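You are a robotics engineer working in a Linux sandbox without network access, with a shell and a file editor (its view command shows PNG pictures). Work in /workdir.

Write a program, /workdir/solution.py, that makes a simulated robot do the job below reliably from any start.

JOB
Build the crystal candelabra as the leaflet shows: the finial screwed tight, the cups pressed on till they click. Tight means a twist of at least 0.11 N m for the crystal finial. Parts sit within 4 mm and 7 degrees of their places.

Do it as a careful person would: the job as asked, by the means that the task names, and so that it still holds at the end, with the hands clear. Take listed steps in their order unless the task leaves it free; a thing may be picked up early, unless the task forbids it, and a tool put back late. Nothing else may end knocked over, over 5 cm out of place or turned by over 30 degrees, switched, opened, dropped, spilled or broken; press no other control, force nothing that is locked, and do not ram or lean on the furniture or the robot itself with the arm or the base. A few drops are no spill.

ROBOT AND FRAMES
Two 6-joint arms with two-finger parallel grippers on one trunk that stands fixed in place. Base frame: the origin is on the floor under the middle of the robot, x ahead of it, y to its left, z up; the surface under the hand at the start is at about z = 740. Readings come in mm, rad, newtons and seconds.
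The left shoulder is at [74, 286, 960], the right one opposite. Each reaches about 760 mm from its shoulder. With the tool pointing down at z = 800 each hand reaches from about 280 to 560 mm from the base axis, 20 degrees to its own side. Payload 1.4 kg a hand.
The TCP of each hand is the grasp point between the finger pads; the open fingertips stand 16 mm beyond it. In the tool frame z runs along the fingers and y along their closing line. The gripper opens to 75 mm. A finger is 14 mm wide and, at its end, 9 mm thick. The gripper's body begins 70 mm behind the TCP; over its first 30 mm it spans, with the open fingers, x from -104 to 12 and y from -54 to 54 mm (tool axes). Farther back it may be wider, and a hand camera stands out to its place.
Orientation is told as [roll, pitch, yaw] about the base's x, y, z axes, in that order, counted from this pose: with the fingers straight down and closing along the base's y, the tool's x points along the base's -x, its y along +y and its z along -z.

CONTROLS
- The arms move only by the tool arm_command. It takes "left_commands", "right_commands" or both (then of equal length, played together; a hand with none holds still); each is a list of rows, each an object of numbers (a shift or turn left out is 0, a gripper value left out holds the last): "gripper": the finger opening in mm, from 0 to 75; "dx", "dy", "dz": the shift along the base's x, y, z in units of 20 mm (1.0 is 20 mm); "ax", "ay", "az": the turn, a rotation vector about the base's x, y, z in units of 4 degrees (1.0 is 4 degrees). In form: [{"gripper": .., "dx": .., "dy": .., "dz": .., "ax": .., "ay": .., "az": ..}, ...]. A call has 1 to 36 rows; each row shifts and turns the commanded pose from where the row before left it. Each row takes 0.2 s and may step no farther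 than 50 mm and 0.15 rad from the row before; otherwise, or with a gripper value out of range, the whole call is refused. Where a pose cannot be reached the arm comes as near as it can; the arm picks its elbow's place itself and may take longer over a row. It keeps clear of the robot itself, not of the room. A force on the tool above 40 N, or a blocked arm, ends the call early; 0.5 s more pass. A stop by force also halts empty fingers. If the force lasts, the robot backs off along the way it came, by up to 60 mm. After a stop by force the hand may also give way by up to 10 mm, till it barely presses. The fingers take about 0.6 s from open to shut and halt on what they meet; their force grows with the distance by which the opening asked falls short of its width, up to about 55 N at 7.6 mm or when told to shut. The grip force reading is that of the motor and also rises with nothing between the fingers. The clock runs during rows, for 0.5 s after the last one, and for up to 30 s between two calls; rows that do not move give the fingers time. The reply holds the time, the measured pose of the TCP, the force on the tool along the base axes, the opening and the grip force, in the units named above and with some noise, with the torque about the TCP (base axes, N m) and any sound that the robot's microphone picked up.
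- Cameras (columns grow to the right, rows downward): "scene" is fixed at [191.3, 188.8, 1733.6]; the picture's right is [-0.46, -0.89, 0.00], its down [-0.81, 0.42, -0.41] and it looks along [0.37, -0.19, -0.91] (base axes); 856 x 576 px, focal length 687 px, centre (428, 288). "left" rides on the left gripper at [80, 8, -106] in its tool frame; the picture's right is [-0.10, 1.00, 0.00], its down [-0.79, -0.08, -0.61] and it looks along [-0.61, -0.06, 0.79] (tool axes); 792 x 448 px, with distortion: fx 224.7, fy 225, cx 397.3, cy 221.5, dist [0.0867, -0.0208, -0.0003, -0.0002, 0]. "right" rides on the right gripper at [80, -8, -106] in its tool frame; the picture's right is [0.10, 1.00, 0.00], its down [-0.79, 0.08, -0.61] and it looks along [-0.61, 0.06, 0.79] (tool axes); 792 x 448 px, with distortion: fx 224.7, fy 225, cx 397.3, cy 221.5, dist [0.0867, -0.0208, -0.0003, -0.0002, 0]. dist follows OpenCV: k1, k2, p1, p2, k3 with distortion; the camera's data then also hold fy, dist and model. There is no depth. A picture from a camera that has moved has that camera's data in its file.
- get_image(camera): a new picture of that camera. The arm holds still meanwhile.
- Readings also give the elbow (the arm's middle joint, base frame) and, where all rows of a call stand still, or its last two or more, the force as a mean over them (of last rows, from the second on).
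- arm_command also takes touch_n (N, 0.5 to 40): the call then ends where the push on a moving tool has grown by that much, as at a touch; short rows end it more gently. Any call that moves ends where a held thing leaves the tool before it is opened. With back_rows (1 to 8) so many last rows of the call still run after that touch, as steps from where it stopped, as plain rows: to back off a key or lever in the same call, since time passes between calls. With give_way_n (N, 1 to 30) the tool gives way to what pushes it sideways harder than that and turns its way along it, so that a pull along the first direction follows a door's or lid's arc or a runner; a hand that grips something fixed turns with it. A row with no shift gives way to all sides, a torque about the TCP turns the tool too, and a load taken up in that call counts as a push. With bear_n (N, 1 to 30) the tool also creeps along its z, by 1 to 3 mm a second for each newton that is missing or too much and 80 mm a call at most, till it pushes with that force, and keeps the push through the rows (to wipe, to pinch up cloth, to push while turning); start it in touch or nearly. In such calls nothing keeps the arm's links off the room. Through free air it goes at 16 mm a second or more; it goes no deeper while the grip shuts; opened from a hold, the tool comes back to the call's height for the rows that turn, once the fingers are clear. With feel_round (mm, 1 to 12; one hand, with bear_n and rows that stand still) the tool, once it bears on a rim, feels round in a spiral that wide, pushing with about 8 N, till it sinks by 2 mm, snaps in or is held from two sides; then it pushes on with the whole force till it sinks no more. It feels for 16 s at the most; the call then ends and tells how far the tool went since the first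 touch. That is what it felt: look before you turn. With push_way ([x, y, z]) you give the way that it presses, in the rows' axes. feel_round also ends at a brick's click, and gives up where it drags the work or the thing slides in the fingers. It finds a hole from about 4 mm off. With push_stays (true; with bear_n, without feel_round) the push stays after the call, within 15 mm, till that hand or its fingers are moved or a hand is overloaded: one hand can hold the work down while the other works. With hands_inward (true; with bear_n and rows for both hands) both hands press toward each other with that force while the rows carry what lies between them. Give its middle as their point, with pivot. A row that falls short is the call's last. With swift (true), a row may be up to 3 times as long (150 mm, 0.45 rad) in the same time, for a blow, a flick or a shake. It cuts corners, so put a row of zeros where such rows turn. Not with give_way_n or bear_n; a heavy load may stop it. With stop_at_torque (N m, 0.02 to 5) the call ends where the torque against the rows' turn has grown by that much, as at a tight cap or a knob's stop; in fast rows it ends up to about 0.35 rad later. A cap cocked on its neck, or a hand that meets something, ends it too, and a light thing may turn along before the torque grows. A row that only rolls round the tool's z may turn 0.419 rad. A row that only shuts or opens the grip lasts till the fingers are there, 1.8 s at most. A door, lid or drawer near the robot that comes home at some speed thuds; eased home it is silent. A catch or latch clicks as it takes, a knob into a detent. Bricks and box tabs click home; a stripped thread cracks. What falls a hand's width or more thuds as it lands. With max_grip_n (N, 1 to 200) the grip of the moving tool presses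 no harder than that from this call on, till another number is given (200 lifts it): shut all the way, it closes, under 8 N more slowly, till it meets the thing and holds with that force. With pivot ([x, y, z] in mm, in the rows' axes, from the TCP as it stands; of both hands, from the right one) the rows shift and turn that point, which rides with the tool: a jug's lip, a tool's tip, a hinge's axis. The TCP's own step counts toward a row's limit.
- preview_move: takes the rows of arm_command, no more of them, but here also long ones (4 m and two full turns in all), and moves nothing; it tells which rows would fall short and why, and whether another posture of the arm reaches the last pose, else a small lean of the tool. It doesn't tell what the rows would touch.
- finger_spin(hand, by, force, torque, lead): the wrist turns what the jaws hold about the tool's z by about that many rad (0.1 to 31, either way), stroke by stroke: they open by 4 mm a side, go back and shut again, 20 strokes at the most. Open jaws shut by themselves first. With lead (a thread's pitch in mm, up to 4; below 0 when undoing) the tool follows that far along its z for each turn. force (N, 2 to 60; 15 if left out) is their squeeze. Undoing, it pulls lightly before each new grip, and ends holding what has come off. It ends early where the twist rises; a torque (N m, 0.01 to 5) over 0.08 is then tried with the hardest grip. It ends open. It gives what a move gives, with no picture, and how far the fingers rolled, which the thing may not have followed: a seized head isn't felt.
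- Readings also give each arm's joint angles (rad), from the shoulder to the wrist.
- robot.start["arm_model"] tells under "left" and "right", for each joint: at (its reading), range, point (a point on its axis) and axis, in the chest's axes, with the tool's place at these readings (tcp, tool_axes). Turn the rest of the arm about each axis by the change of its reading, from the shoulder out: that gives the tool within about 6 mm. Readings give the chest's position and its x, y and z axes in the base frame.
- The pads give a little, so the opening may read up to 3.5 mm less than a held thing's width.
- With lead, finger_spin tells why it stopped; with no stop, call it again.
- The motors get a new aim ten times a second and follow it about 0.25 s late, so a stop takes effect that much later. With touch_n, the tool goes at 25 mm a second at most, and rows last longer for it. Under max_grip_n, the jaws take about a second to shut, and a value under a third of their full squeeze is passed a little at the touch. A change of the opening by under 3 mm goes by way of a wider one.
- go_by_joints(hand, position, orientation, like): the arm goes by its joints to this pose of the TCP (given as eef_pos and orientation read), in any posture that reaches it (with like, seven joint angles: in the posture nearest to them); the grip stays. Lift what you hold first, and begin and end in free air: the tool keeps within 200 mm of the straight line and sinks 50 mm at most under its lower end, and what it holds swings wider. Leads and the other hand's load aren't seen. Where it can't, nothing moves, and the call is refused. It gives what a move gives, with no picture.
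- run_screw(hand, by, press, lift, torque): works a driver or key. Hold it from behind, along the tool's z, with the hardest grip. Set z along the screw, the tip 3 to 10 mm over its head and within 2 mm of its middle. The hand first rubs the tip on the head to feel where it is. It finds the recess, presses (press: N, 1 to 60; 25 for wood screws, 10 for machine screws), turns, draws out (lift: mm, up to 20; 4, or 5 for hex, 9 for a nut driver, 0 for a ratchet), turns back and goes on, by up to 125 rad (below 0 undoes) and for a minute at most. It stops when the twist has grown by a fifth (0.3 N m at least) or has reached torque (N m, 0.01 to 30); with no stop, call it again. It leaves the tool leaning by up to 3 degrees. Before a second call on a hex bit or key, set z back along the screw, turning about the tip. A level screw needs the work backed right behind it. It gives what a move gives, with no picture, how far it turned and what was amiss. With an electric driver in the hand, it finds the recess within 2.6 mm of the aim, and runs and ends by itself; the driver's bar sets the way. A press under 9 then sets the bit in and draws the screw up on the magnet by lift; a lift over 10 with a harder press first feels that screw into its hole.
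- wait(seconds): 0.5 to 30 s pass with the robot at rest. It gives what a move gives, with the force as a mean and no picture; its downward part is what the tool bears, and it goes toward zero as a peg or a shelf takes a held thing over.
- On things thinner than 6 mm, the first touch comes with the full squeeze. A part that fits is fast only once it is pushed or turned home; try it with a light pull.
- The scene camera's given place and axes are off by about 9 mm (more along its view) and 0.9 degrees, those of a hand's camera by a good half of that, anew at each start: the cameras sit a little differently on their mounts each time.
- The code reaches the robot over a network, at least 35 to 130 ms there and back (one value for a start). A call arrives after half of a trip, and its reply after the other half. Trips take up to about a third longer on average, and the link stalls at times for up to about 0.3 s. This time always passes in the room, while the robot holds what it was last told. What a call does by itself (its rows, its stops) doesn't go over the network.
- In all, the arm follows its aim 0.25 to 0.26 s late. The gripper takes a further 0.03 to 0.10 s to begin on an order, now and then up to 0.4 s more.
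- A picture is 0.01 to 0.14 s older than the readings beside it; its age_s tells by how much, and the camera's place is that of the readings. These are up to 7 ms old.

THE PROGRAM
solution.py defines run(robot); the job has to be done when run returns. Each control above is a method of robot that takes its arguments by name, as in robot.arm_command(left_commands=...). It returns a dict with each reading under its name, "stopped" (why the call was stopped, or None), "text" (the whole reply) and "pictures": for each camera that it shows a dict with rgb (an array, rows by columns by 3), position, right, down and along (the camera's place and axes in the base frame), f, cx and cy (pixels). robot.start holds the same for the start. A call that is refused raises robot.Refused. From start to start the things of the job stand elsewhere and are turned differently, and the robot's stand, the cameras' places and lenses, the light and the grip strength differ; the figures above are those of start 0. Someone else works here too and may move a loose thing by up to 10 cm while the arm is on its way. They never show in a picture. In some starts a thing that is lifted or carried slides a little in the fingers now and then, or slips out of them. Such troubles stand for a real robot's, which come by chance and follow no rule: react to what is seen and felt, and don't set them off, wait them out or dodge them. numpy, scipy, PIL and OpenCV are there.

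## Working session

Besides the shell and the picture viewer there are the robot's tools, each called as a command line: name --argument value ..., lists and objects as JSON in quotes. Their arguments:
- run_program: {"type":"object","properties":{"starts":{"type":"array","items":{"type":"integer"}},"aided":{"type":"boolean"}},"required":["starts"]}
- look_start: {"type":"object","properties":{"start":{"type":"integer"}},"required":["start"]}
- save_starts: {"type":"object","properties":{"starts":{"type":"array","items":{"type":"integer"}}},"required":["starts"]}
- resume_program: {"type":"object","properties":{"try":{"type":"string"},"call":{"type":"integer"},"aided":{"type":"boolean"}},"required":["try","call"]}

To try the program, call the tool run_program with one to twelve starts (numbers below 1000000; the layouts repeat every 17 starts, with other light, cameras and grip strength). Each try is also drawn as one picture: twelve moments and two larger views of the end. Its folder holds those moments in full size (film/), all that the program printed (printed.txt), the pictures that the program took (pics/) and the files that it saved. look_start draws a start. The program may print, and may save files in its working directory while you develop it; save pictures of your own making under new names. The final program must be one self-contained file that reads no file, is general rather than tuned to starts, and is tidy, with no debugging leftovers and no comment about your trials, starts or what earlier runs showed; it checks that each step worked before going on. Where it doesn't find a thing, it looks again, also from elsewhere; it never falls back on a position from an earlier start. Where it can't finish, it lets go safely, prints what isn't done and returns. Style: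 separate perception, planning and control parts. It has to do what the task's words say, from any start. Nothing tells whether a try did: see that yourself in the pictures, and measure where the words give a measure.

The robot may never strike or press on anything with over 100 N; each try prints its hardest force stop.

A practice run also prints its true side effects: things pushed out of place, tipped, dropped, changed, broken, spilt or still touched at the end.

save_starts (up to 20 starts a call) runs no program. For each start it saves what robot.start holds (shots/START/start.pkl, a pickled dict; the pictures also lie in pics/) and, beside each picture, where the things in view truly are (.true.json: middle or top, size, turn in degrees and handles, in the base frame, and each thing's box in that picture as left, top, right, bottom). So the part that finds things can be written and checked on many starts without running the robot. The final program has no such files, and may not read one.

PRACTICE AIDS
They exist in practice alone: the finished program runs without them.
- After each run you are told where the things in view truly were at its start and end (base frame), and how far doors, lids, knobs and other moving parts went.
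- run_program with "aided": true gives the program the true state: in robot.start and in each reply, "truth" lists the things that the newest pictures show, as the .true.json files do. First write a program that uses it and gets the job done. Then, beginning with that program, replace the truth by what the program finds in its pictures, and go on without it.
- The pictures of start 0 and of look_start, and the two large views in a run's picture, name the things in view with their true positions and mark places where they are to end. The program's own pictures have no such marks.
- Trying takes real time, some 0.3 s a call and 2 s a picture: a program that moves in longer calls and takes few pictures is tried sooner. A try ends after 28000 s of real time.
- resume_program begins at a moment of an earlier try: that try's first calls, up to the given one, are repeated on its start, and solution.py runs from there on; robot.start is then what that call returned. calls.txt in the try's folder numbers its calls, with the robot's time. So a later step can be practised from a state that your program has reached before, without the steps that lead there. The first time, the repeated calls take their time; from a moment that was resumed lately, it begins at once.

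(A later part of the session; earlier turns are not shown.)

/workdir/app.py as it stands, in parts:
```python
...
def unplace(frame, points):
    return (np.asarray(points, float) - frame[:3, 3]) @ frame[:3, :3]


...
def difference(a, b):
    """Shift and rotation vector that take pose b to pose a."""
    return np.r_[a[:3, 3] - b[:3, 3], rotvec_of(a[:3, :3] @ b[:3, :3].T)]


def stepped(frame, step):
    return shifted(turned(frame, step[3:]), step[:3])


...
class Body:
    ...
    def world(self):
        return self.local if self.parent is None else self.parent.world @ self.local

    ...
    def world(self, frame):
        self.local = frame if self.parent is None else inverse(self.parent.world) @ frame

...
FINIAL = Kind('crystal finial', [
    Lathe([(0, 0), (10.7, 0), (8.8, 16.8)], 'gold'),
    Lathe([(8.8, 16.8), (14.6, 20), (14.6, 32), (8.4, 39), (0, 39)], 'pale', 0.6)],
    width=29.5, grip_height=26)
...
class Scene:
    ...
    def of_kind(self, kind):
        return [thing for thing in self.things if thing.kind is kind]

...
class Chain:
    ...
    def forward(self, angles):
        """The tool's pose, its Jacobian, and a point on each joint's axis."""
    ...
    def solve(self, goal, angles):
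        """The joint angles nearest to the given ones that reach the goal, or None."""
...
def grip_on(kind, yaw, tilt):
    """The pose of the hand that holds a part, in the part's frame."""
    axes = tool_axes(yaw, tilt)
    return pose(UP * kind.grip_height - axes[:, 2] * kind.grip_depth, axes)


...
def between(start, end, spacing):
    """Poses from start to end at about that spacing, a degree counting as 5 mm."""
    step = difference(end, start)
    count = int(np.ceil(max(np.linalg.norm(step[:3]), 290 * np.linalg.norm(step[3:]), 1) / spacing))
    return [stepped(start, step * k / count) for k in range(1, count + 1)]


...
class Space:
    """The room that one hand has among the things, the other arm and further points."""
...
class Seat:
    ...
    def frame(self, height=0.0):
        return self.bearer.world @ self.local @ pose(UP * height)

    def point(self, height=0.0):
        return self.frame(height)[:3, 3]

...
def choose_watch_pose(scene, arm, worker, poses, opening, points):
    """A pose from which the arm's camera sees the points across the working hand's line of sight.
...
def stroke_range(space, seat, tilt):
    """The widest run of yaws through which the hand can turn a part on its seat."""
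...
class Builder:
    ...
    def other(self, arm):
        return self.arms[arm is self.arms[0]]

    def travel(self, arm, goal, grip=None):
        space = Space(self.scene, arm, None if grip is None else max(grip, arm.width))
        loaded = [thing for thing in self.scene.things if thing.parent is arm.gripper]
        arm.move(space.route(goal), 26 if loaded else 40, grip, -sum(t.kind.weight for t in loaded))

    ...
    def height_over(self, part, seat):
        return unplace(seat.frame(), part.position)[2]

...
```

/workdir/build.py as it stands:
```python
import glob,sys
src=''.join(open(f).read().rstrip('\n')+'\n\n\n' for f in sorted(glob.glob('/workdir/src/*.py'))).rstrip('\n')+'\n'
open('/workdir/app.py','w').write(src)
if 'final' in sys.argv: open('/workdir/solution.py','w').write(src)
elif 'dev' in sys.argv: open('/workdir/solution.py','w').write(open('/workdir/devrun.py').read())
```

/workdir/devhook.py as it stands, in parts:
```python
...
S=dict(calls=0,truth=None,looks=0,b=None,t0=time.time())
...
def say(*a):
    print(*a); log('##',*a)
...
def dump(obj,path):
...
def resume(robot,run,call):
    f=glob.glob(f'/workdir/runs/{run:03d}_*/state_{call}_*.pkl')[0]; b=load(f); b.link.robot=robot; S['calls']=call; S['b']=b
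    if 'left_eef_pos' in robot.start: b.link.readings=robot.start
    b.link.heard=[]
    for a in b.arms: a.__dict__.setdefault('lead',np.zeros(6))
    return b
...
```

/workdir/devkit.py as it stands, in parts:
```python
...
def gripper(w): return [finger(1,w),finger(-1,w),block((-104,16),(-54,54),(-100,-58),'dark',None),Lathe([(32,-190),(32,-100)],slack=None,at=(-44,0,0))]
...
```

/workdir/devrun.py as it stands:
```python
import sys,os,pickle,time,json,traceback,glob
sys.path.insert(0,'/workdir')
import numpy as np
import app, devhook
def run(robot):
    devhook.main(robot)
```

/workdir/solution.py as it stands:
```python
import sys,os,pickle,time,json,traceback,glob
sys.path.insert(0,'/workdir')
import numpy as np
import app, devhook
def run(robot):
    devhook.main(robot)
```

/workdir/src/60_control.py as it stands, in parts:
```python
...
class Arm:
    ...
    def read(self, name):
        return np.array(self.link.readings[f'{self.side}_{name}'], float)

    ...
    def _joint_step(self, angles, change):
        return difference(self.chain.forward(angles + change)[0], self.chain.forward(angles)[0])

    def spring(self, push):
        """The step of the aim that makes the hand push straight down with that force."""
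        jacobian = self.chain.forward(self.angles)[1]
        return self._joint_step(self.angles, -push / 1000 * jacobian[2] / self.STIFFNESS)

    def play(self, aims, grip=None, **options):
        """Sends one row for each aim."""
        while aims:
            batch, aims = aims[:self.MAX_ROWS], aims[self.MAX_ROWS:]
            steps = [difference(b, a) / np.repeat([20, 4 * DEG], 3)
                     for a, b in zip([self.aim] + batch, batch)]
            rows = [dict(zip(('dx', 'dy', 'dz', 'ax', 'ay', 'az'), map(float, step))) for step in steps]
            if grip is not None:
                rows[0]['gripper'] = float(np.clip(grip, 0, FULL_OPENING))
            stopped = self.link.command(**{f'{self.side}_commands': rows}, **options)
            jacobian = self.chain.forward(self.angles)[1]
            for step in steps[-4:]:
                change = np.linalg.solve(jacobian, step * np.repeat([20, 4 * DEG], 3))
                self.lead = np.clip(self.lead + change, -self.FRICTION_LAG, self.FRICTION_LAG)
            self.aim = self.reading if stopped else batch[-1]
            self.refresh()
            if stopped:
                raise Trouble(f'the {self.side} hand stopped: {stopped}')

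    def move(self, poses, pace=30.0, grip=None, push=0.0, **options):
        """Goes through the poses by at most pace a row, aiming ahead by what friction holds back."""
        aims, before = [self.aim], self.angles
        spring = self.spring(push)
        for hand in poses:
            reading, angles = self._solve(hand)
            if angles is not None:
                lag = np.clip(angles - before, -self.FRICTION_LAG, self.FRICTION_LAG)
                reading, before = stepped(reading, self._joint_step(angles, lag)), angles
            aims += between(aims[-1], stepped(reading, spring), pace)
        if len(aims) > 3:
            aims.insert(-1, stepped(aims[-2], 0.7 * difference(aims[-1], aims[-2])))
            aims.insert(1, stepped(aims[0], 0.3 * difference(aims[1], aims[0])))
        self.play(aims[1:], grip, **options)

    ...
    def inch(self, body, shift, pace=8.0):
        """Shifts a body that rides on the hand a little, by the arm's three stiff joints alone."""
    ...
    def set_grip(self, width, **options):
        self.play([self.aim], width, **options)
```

```bash
cd /workdir; python3 - <<'E'
p='/workdir/src/60_control.py'; s=open(p).read()
a=s.index("    def spring("); b=s.index("    def play(")
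s=s[:a]+'''    def _windup(self, angles, push):
        """How far the joints' aims must lead for the hand to push straight down with that force."""
        return -push / 1000 * self.chain.forward(angles)[1][2] / self.STIFFNESS

    def spring(self, push):
        return self._joint_step(self.angles, self._windup(self.angles, push))

'''+s[b:]
s=s.replace('''        spring = self.spring(push)
''','')
s=s.replace('''                reading, before = stepped(reading, self._joint_step(angles, lag)), angles
            aims += between(aims[-1], stepped(reading, spring), pace)''','''                reading = stepped(reading, self._joint_step(angles, lag + self._windup(angles, push)))
                before = angles
            aims += between(aims[-1], reading, pace)''')
open(p,'w').write(s)
E
cat > plan.py <<'E'
from devhook import *
def go(robot):
    b=resume(robot,14,135); st=b.stance; arm=st.arm; seat=b.seats[4]; part=b.scene.of_kind(FINIAL)[0]
    def show(tag):
        T={t['name'].split()[-1]:t for t in S['truth']}
        say(tag,f"t{b.link.readings['t']:.0f} h{unplace(seat.frame(),arm.gripper.position)[2]+4*np.cos(st.tilt)-26:.1f} off{(arm.gripper.world@[0,0,4,1])[:2]-seat.point()[:2]} F{arm.read('contact_force')} Tz{arm.read('ft_torque')[2]} w{arm.width}",*[f"{k[:3]}{T[k]['centre']},{T[k]['yaw']:.0f},{T[k]['tilt']}" for k in ('finial','crown','foot') if k in T],b.link.heard or ''); b.link.heard=[]
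    arm.inch(part, seat.point(seat.depth - 6) - part.position, 3); show('down')
    low,high=stroke_range(Space(b.scene,arm,FINIAL.width+14,[part],other_arm=False),seat,st.tilt)
    say(np.degrees([low,high,st.seat_yaw]))
    poses=[seat.frame(8)@grip_on(FINIAL,y,st.tilt) for y in np.linspace(low,high,5)]
    pts=np.array([seat.point(h) for h in np.linspace(0,40,6)])
    w=choose_watch_pose(b.scene,b.other(arm),arm,poses,FINIAL.width+14,pts)
    b.travel(b.other(arm),w)
    def sweep(a,c,h,push): arm.move([seat.frame(h)@grip_on(FINIAL,y,st.tilt) for y in np.linspace(a,c,int(abs(a-c)/0.13)+2)],44,push=push)
    h=b.height_over(part,seat); yaw=st.seat_yaw
    for k in range(12):
        sweep(yaw,low,h,2); show('turn')
        h=unplace(seat.frame(),arm.gripper.position)[2]+4*np.cos(st.tilt)-26
        sweep(low,low,h,0)
        arm.set_grip(FINIAL.width+14); show(' open')
        sweep(low,high,h,0); yaw=high
        arm.set_grip(0,max_grip_n=25); show(' shut')
    b.h=h; b.rng=(low,high)
E
python3 build.py dev
```

```text
(no output)
```

resume_program --try "014_start0" --call 135 --aided true

```text
start 0: the program ran to its end; ended at 268 s after 29 calls; force stops 0; side effects: none; picture: runs/015_start0/film.png
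truly, at the start (base frame, mm): candelabra foot middle [495.0, -5.0, 838.0], turned -90.0 degrees; crystal ball bead middle [390.0, 295.0, 765.0], turned -90.0 degrees; rhinestone spacer middle [390.0, 220.0, 754.0], turned -90.0 degrees; pink barrel bead middle [390.0, 150.0, 770.0], turned -90.0 degrees; candelabra crown middle [540.0, 230.0, 770.0], turned -45.0 degrees; pink crystal drop middle [535.0, -150.0, 797.0], turned -90.0 degrees; white taper candle middle [610.0, -150.0, 811.0], turned -90.0 degrees; pink crystal drop middle [535.0, -205.0, 797.0], turned -90.0 degrees; white taper candle middle [610.0, -205.0, 811.0], turned -90.0 degrees; pink crystal drop middle [535.0, -260.0, 797.0], turned -90.0 degrees; white taper candle middle [610.0, -260.0, 811.0], turned -90.0 degrees; pink crystal drop middle [535.0, -315.0, 797.0], turned -90.0 degrees; white taper candle middle [610.0, -315.0, 811.0], turned -90.0 degrees; crystal finial middle [383.0, -230.0, 767.0], turned 180.0 degrees; candle cup middle [455.0, -150.0, 764.0], turned 180.0 degrees; candle cup middle [455.0, -205.0, 764.0], turned 180.0 degrees
truly, at the end (base frame, mm): candelabra foot middle [496.0, -5.0, 838.0], turned -91.0 degrees; crystal ball bead middle [496.0, -6.0, 799.0], turned -112.0 degrees; rhinestone spacer middle [496.0, -6.0, 822.0], turned -82.0 degrees; pink barrel bead middle [496.0, -6.0, 851.0], turned -121.0 degrees; candelabra crown middle [497.0, -5.0, 894.0], turned -90.0 degrees; pink crystal drop middle [535.0, -150.0, 797.0], turned -90.0 degrees; white taper candle middle [610.0, -150.0, 811.0], turned -90.0 degrees; pink crystal drop middle [535.0, -205.0, 797.0], turned -90.0 degrees; white taper candle middle [610.0, -205.0, 811.0], turned -90.0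 degrees; pink crystal drop middle [535.0, -260.0, 797.0], turned -90.0 degrees; white taper candle middle [610.0, -260.0, 811.0], turned -90.0 degrees; pink crystal drop middle [535.0, -315.0, 797.0], turned -90.0 degrees; white taper candle middle [610.0, -315.0, 811.0], turned -90.0 degrees; crystal finial middle [496.0, -5.0, 941.0], turned 138.0 degrees; candle cup middle [455.0, -150.0, 764.0], turned 180.0 degrees; candle cup middle [455.0, -205.0, 764.0], turned 180.0 degrees
t218 h21.4 off[ 2.5 -1.1] F[3.6 1.6 2.4] Tz-0.01 w27.9 fin[496.0, -5.0, 942.0],22,0 cro[497.0, -5.0, 894.0],-90,0 foo[496.0, -5.0, 838.0],-91,0 
turn t223 h21.8 off[-1.8  1.9] F[-0.2 -0.6  0.2] Tz0.05 w27.8 fin[496.0, -5.0, 942.0],-96,0 cro[497.0, -5.0, 894.0],-90,0 foo[496.0, -5.0, 838.0],-91,0 
 open t226 h22.2 off[-0.8  1.3] F[0.1 0.1 0. ] Tz-0.03 w43.8 fin[496.0, -5.0, 942.0],-96,0 cro[497.0, -5.0, 894.0],-90,0 foo[496.0, -5.0, 838.0],-91,0 
 shut t232 h27.2 off[ 1.8 -1.8] F[0.7 1.  0.2] Tz-0.03 w29.4 fin[496.0, -5.0, 942.0],-97,0 cro[497.0, -5.0, 894.0],-90,0 foo[496.0, -5.0, 838.0],-91,0 
turn t237 h27.2 off[-2.2  2.1] F[-4.7 -3.7 -0.3] Tz0.06 w29.4 fin[496.0, -5.0, 941.0],144,0 cro[497.0, -5.0, 894.0],-90,0 foo[496.0, -5.0, 838.0],-91,0 
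 open t239 h28.2 off[-1.7  1.6] F[0.5 0.7 0.6] Tz0.01 w43.2 fin[496.0, -5.0, 941.0],143,0 cro[497.0, -5.0, 894.0],-90,0 foo[496.0, -5.0, 838.0],-91,0 
 shut t247 h38.2 off[0.7 2.7] F[0.8 0.4 1.4] Tz0.0 w0.0 fin[496.0, -5.0, 941.0],138,0 cro[497.0, -5.0, 894.0],-90,0 foo[496.0, -5.0, 838.0],-91,0 
turn t252 h39.2 off[1.  4.9] F[3.6 3.6 4.9] Tz0.01 w0.0 fin[496.0, -5.0, 941.0],138,0 cro[497.0, -5.0, 894.0],-90,0 foo[496.0, -5.0, 838.0],-91,0 
 open t254 h43.1 off[-1.6  1.1] F[0.7 1.9 0.3] Tz-0.01 w43.7 fin[496.0, -5.0, 941.0],138,0 cro[497.0, -5.0, 894.0],-90,0 foo[496.0, -5.0, 838.0],-91,0 
 shut t262 h42.0 off[-0.6 -1.3] F[4.2 2.2 0.8] Tz0.01 w0.0 fin[496.0, -5.0, 941.0],138,0 cro[497.0, -5.0, 894.0],-90,0 foo[496.0, -5.0, 838.0],-91,0 
turn t267 h48.0 off[-1.1 -1. ] F[-2.8 -1.2 -0.9] Tz0.03 w0.0 fin[496.0, -5.0, 941.0],138,0 cro[497.0, -5.0, 894.0],-90,0 foo[496.0, -5.0, 838.0],-91,0 
Traceback (most recent call last):
  File "/workdir/devhook.py", line 97, in main
    try: g['go'](Spy(robot))
         ~~~~~~~^^^^^^^^^^^^
  File "<string>", line 19, in go
  File "<string>", line 14, in sweep
  File "/workdir/app.py", line 1407, in move
    self.play(aims[1:], grip, **options)
    ~~~~~~~~~^^^^^^^^^^^^^^^^^^^^^^^^^^^
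  File "/workdir/devhook.py", line 17, in play
    S['aim'][self.side]=aims[-1]; return _play(self,aims,*a,**k)
                                         ~~~~~^^^^^^^^^^^^^^^^^^
  File "/workdir/app.py", line 1392, in play
    raise Trouble(f'the {self.side} hand stopped: {stopped}')
app.Trouble: the right hand stopped: right hand out of reach, approached as far as the arm can: row 1 (row 1: joint 4 at its end (1 is at the shoulder); short by 7.0 mm and 0.0 rad)

checkpoint end call 164 t 267.9 real 105
```

```bash
cd /workdir; head -14 runs/015_start0/printed.txt | cut -c1-200; grep -v "^##" runs/015_start0/dev.log | head -20 | cut -c1-190
```

```text
down t190 h13.6 off[-1.  -0.8] F[-0.5 -0.7  0.1] Tz-0.01 w28.9 fin[496.0, -4.0, 946.0],-159,0 cro[497.0, -5.0, 894.0],-90,0 foo[496.0, -5.0, 838.0],-91,0 
[-26.7  93.3  33.4]
turn t196 h11.4 off[-2.2  2.7] F[-4.9 -5.1 -0.8] Tz0.02 w28.9 fin[496.0, -5.0, 942.0],141,0 cro[497.0, -5.0, 894.0],-90,0 foo[496.0, -5.0, 838.0],-91,0 
 open t198 h13.5 off[-1.4  1.5] F[-0.1 -0.9 -0.6] Tz-0.04 w43.7 fin[496.0, -5.0, 942.0],141,0 cro[497.0, -5.0, 894.0],-90,0 foo[496.0, -5.0, 838.0],-91,0 
 shut t204 h17.4 off[ 1.9 -0.3] F[1.  0.5 0.3] Tz0.03 w29.6 fin[496.0, -5.0, 942.0],141,0 cro[497.0, -5.0, 894.0],-90,0 foo[496.0, -5.0, 838.0],-91,0 
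turn t209 h17.4 off[-1.1  1.6] F[-2.4 -2.8  0.3] Tz0.02 w29.6 fin[496.0, -5.0, 942.0],22,0 cro[497.0, -5.0, 894.0],-90,0 foo[496.0, -5.0, 838.0],-91,0 
 open t211 h21.0 off[-0.5  0.7] F[-0.5  0.1 -0.9] Tz-0.01 w43.7 fin[496.0, -5.0, 942.0],21,0 cro[497.0, -5.0, 894.0],-90,0 foo[496.0, -5.0, 838.0],-91,0 
 shut t218 h21.4 off[ 2.5 -1.1] F[3.6 1.6 2.4] Tz-0.01 w27.9 fin[496.0, -5.0, 942.0],22,0 cro[497.0, -5.0, 894.0],-90,0 foo[496.0, -5.0, 838.0],-91,0 
turn t223 h21.8 off[-1.8  1.9] F[-0.2 -0.6  0.2] Tz0.05 w27.8 fin[496.0, -5.0, 942.0],-96,0 cro[497.0, -5.0, 894.0],-90,0 foo[496.0, -5.0, 838.0],-91,0 
 open t226 h22.2 off[-0.8  1.3] F[0.1 0.1 0. ] Tz-0.03 w43.8 fin[496.0, -5.0, 942.0],-96,0 cro[497.0, -5.0, 894.0],-90,0 foo[496.0, -5.0, 838.0],-91,0 
 shut t232 h27.2 off[ 1.8 -1.8] F[0.7 1.  0.2] Tz-0.03 w29.4 fin[496.0, -5.0, 942.0],-97,0 cro[497.0, -5.0, 894.0],-90,0 foo[496.0, -5.0, 838.0],-91,0 
turn t237 h27.2 off[-2.2  2.1] F[-4.7 -3.7 -0.3] Tz0.06 w29.4 fin[496.0, -5.0, 941.0],144,0 cro[497.0, -5.0, 894.0],-90,0 foo[496.0, -5.0, 838.0],-91,0 
 open t239 h28.2 off[-1.7  1.6] F[0.5 0.7 0.6] Tz0.01 w43.2 fin[496.0, -5.0, 941.0],143,0 cro[497.0, -5.0, 894.0],-90,0 foo[496.0, -5.0, 838.0],-91,0 
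 shut t247 h38.2 off[0.7 2.7] F[0.8 0.4 1.4] Tz0.0 w0.0 fin[496.0, -5.0, 941.0],138,0 cro[497.0, -5.0, 894.0],-90,0 foo[496.0, -5.0, 838.0],-91,0 
136 t189.9 r n4 d[  1.8   1.2 -11.3  -0.6   0.9  -0. ] at[494.6  -5.8 954.5] lag[-2.3 -0.3  2.7 -0.1 -0.3  0.2] F[-0.5, -0.7, 0.1] T[-0.01, -0.02, -0.01] w28.9 g32.1   
137 t192.4 l n8 d[ 80.7  98.3   6.6   2.5  -0.4 -40.2] at[ 448.5  176.7 1019.6] lag[-2.3  1.5  0.7  0.1 -0.4  0.3] F[-2.2, -0.4, -0.5] T[0.04, 0.01, 0.01] w74.8 g0.1   
138 t195.7 r n12 d[ -8.2   0.1  -8.2  -3.6  -0.4 -59.5] at[491.9  -2.5 951.6] lag[ 3.2  2.9  8.   1.2 -1.3  0.2] F[-4.9, -5.1, -0.8] T[0.23, -0.1, 0.02] w28.9 g31.4   
139 t196.7 r n2 d[ 5.4  0.2 14.1  1.  -2.1 -0.2] at[493.2  -4.5 952.2] lag[-0.9  0.7 -5.5  0.3  0.6 -0.1] F[-3.1, -4.4, -2.9] T[0.05, -0.02, 0.0] w28.9 g31.7   
140 t197.8 r n1 d[0. 0. 0. 0. 0. 0.] at[492.7  -3.8 953.6] lag[-1.4  1.4 -4.1  0.4  0.6 -0. ] F[-0.1, -0.9, -0.6] T[0.03, 0.02, -0.04] w43.7 g0.1   
141 t202.6 r n20 d[  0.8  -3.8  -3.1  -0.    1.  120. ] at[493.4  -8.8 956.5] lag[-1.4  0.2  1.9  0.  -0.5 -0.1] F[-5.2, -1.7, -1.9] T[-0.03, 0.0, -0.04] w43.7 g0.1   
142 t204.2 r n1 d[0. 0. 0. 0. 0. 0.] at[496.7  -7.7 956.9] lag[ 1.9  1.3  2.3 -0.1 -0.8  0.1] F[1.0, 0.5, 0.3] T[-0.03, 0.03, 0.03] w29.6 g21.7 {'max_grip_n': 25}  
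143 t209.1 r n20 d[  -6.1    3.6   -9.    -4.9   -2.  -119.6] at[492.9  -3.7 957.5] lag[ 4.2  1.7 11.8  1.  -1.8  0.4] F[-2.4, -2.8, 0.3] T[-0.04, 0.02, 0.02] w29.6 g21.7   
144 t210.1 r n2 d[ 5.3  0.1 17.9  1.  -2.1 -0.2] at[493.2  -4.2 958.7] lag[-0.8  1.1 -4.9  0.   0.3 -0. ] F[4.2, 3.1, 1.5] T[-0.1, 0.17, -0.02] w29.6 g21.9   
145 t211.2 r n1 d[0. 0. 0. 0. 0. 0.] at[493.4  -4.6 961.1] lag[-0.6  0.7 -2.5  0.   0.2 -0.1] F[-0.5, 0.1, -0.9] T[0.01, 0.01, -0.01] w43.7 g0.1   
146 t216.0 r n20 d[  0.7  -3.8  -3.1  -0.    1.  120. ] at[493.9  -9.2 962.3] lag[-0.8 -0.1  1.8 -0.  -0.1 -0.1] F[1.0, 1.3, 0.6] T[-0.03, -0.04, -0.03] w43.7 g0.0   
147 t217.6 r n1 d[0. 0. 0. 0. 0. 0.] at[497.2  -8.6 960.9] lag[ 2.5  0.5  0.4  0.2 -0.8  0. ] F[3.6, 1.6, 2.4] T[-0.08, -0.02, -0.01] w27.9 g20.7 {'max_grip_n': 25}  
148 t222.9 r n20 d[  -6.     3.7   -8.9   -4.9   -2.  -119.6] at[492.2  -3.4 961.9] lag[ 3.5  2.  10.4  1.2 -1.6  0.9] F[-0.2, -0.6, 0.2] T[-0.17, 0.07, 0.05] w27.8 g27.3   
149 t224.0 r n2 d[ 5.2  0.  16.4  1.  -2.1 -0.2] at[492.7  -3.4 962.3] lag[-1.2  2.  -5.7 -0.   1.   0.4] F[-3.9, -3.7, -4.2] T[0.14, -0.16, 0.0] w27.8 g25.7   
150 t225.5 r n1 d[0. 0. 0. 0. 0. 0.] at[493.1  -4.1 962.2] lag[-0.8  1.3 -5.8 -0.   1.   0.4] F[0.1, 0.1, 0.0] T[0.02, -0.01, -0.03] w43.8 g0.1   
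151 t230.2 r n20 d[  0.7  -3.7  -3.1  -0.1   0.9 120. ] at[494.1  -9.4 966.7] lag[-0.5 -0.3  1.8 -0.1 -0.2  0. ] F[-3.7, -1.3, -1.2] T[-0.01, 0.02, -0.01] w43.8 g0.2   
152 t231.9 r n1 d[0. 0. 0. 0. 0. 0.] at[496.5  -9.3 966.6] lag[ 1.9 -0.2  1.7  0.1 -0.7 -0. ] F[0.7, 1.0, 0.2] T[-0.02, 0.0, -0.03] w29.4 g21.4 {'max_grip_n': 25}  
153 t236.7 r n20 d[  -5.9    3.7   -8.9   -4.9   -2.  -119.6] at[491.7  -3.3 967.2] lag[ 3.   2.1 11.3  1.2 -1.6  0.3] F[-4.7, -3.7, -0.3] T[0.08, -0.07, 0.06] w29.4 g21.2   
154 t237.8 r n2 d[ 5.1 -0.1 17.3  1.  -2.1 -0.2] at[492.   -4.  968.2] lag[-1.8  1.5 -5.1  0.   0.8 -0. ] F[-2.2, -3.2, -3.5] T[0.13, -0.15, 0.05] w29.4 g21.3   
155 t239.3 r n1 d[0. 0. 0. 0. 0. 0.] at[492.   -3.9 968.1] lag[-1.8  1.6 -5.2  0.1  0.9 -0.2] F[0.5, 0.7, 0.6] T[0.0, -0.01, 0.01] w43.2 g0.0   
```

```bash
cd /workdir; cat > plan.py <<'E'
from devhook import *
def go(robot):
    b=resume(robot,14,135); st=b.stance; arm=st.arm; seat=b.seats[4]; part=b.scene.of_kind(FINIAL)[0]
    def show(tag):
        T={t['name'].split()[-1]:t for t in S['truth']}
        J=arm.chain.forward(arm.angles)[1]; lag=difference(arm.reading,arm.aim); w=np.linalg.solve(J.T,arm.STIFFNESS*np.linalg.solve(J,lag))
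        say(tag,f"t{b.link.readings['t']:.0f} Tz{arm.read('ft_torque')[2]} L{w[5]:.2f} w{arm.width}",*[f"{k[:2]}{T[k]['centre'][2] if k=='finial' else ''},{T[k]['yaw']:.0f}" for k in ('finial','crown','foot') if k in T],b.link.heard or ''); b.link.heard=[]
    arm.inch(part, seat.point(seat.depth - 6) - part.position, 3)
    low,high=stroke_range(Space(b.scene,arm,FINIAL.width+14,[part],other_arm=False),seat,st.tilt)
    poses=[seat.frame(8)@grip_on(FINIAL,y,st.tilt) for y in np.linspace(low,high,5)]
    pts=np.array([seat.point(h) for h in np.linspace(0,40,6)])
    w=choose_watch_pose(b.scene,b.other(arm),arm,poses,FINIAL.width+14,pts)
    b.travel(b.other(arm),w)
    def sweep(a,c,h,push): arm.move([seat.frame(h)@grip_on(FINIAL,y,st.tilt) for y in np.linspace(a,c,int(abs(a-c)/0.125)+2)[1:]],43,push=push)
    yaw=st.seat_yaw
    for k in range(22):
        h=max(5.5-k*.3,1)
        sweep(yaw,low,h,2 if k==0 else 0); show(f'{k}')
        if k==0: sweep(low,low,h,0)
        arm.set_grip(FINIAL.width+14)
        sweep(low,high,h,0); yaw=high
        arm.set_grip(0,max_grip_n=25)
        if k%3==0: dump(b,f"state_{S['calls']}_s{k}.pkl")
E
python3 build.py dev
```

```text
(no output)
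```

resume_program --try "014_start0" --call 135 --aided true

```text
start 0: the program ran to its end; ended at 457 s after 91 calls; force stops 0; side effects: cand finial is still touched; picture: runs/016_start0/film.png
truly, at the start (base frame, mm): candelabra foot middle [495.0, -5.0, 838.0], turned -90.0 degrees; crystal ball bead middle [390.0, 295.0, 765.0], turned -90.0 degrees; rhinestone spacer middle [390.0, 220.0, 754.0], turned -90.0 degrees; pink barrel bead middle [390.0, 150.0, 770.0], turned -90.0 degrees; candelabra crown middle [540.0, 230.0, 770.0], turned -45.0 degrees; pink crystal drop middle [535.0, -150.0, 797.0], turned -90.0 degrees; white taper candle middle [610.0, -150.0, 811.0], turned -90.0 degrees; pink crystal drop middle [535.0, -205.0, 797.0], turned -90.0 degrees; white taper candle middle [610.0, -205.0, 811.0], turned -90.0 degrees; pink crystal drop middle [535.0, -260.0, 797.0], turned -90.0 degrees; white taper candle middle [610.0, -260.0, 811.0], turned -90.0 degrees; pink crystal drop middle [535.0, -315.0, 797.0], turned -90.0 degrees; white taper candle middle [610.0, -315.0, 811.0], turned -90.0 degrees; crystal finial middle [383.0, -230.0, 767.0], turned 180.0 degrees; candle cup middle [455.0, -150.0, 764.0], turned 180.0 degrees; candle cup middle [455.0, -205.0, 764.0], turned 180.0 degrees
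truly, at the end (base frame, mm): candelabra foot middle [500.0, -4.0, 838.0], turned -17.0 degrees; crystal ball bead middle [500.0, -3.0, 799.0], turned -38.0 degrees; rhinestone spacer middle [500.0, -3.0, 822.0], turned -8.0 degrees; pink barrel bead middle [500.0, -4.0, 851.0], turned -47.0 degrees; candelabra crown middle [500.0, -3.0, 894.0], turned -16.0 degrees; pink crystal drop middle [535.0, -150.0, 797.0], turned -90.0 degrees; white taper candle middle [610.0, -150.0, 811.0], turned -90.0 degrees; pink crystal drop middle [535.0, -205.0, 797.0], turned -90.0 degrees; white taper candle middle [610.0, -205.0, 811.0], turned -90.0 degrees; pink crystal drop middle [535.0, -260.0, 797.0], turned -90.0 degrees; white taper candle middle [610.0, -260.0, 811.0], turned -90.0 degrees; pink crystal drop middle [535.0, -315.0, 797.0], turned -90.0 degrees; white taper candle middle [610.0, -315.0, 811.0], turned -90.0 degrees; crystal finial middle [500.0, -4.0, 936.0], turned -135.0 degrees; candle cup middle [455.0, -150.0, 764.0], turned 180.0 degrees; candle cup middle [455.0, -205.0, 764.0], turned 180.0 degrees
0 t195 Tz0.03 L-0.48 w28.9 fi942.0,141 cr,-90 fo,-91 
1 t208 Tz0.06 L0.97 w29.6 fi942.0,22 cr,-90 fo,-91 
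2 t221 Tz0.04 L5.14 w27.6 fi942.0,-95 cr,-90 fo,-91 
3 t233 Tz0.08 L5.86 w29.2 fi941.0,146 cr,-90 fo,-91 
4 t245 Tz0.02 L2.35 w29.4 fi941.0,27 cr,-90 fo,-91 
5 t257 Tz0.08 L2.26 w27.8 fi941.0,-93 cr,-90 fo,-91 
6 t269 Tz0.01 L4.15 w29.8 fi940.0,147 cr,-90 fo,-91 
7 t281 Tz0.03 L3.44 w29.6 fi940.0,29 cr,-90 fo,-91 
8 t293 Tz0.05 L3.77 w28.0 fi940.0,-92 cr,-90 fo,-91 
9 t305 Tz0.08 L5.68 w29.7 fi939.0,149 cr,-90 fo,-91 
10 t317 Tz0.08 L8.50 w29.2 fi939.0,31 cr,-90 fo,-91 
11 t329 Tz0.02 L5.01 w28.0 fi939.0,-90 cr,-90 fo,-91 
12 t341 Tz0.06 L4.57 w29.4 fi938.0,150 cr,-90 fo,-91 
13 t353 Tz0.06 L5.23 w28.9 fi938.0,31 cr,-90 fo,-91 
14 t365 Tz0.03 L7.01 w28.0 fi938.0,-90 cr,-90 fo,-91 
15 t377 Tz0.0 L2.20 w29.8 fi937.0,150 cr,-90 fo,-91 
16 t389 Tz0.0 L6.16 w29.1 fi937.0,32 cr,-90 fo,-91 
17 t401 Tz0.05 L8.50 w27.9 fi937.0,-90 cr,-90 fo,-91 
18 t414 Tz0.18 L5.07 w29.1 fi936.0,165 cr,-90 fo,-91 
19 t426 Tz0.24 L2.64 w28.5 fi936.0,50 cr,167 fo,166 
20 t438 Tz0.24 L4.14 w27.8 fi936.0,-45 cr,73 fo,72 
21 t450 Tz0.34 L1.43 w27.5 fi936.0,-135 cr,-16 fo,-17 
checkpoint end call 226 t 457.3 real 372
```

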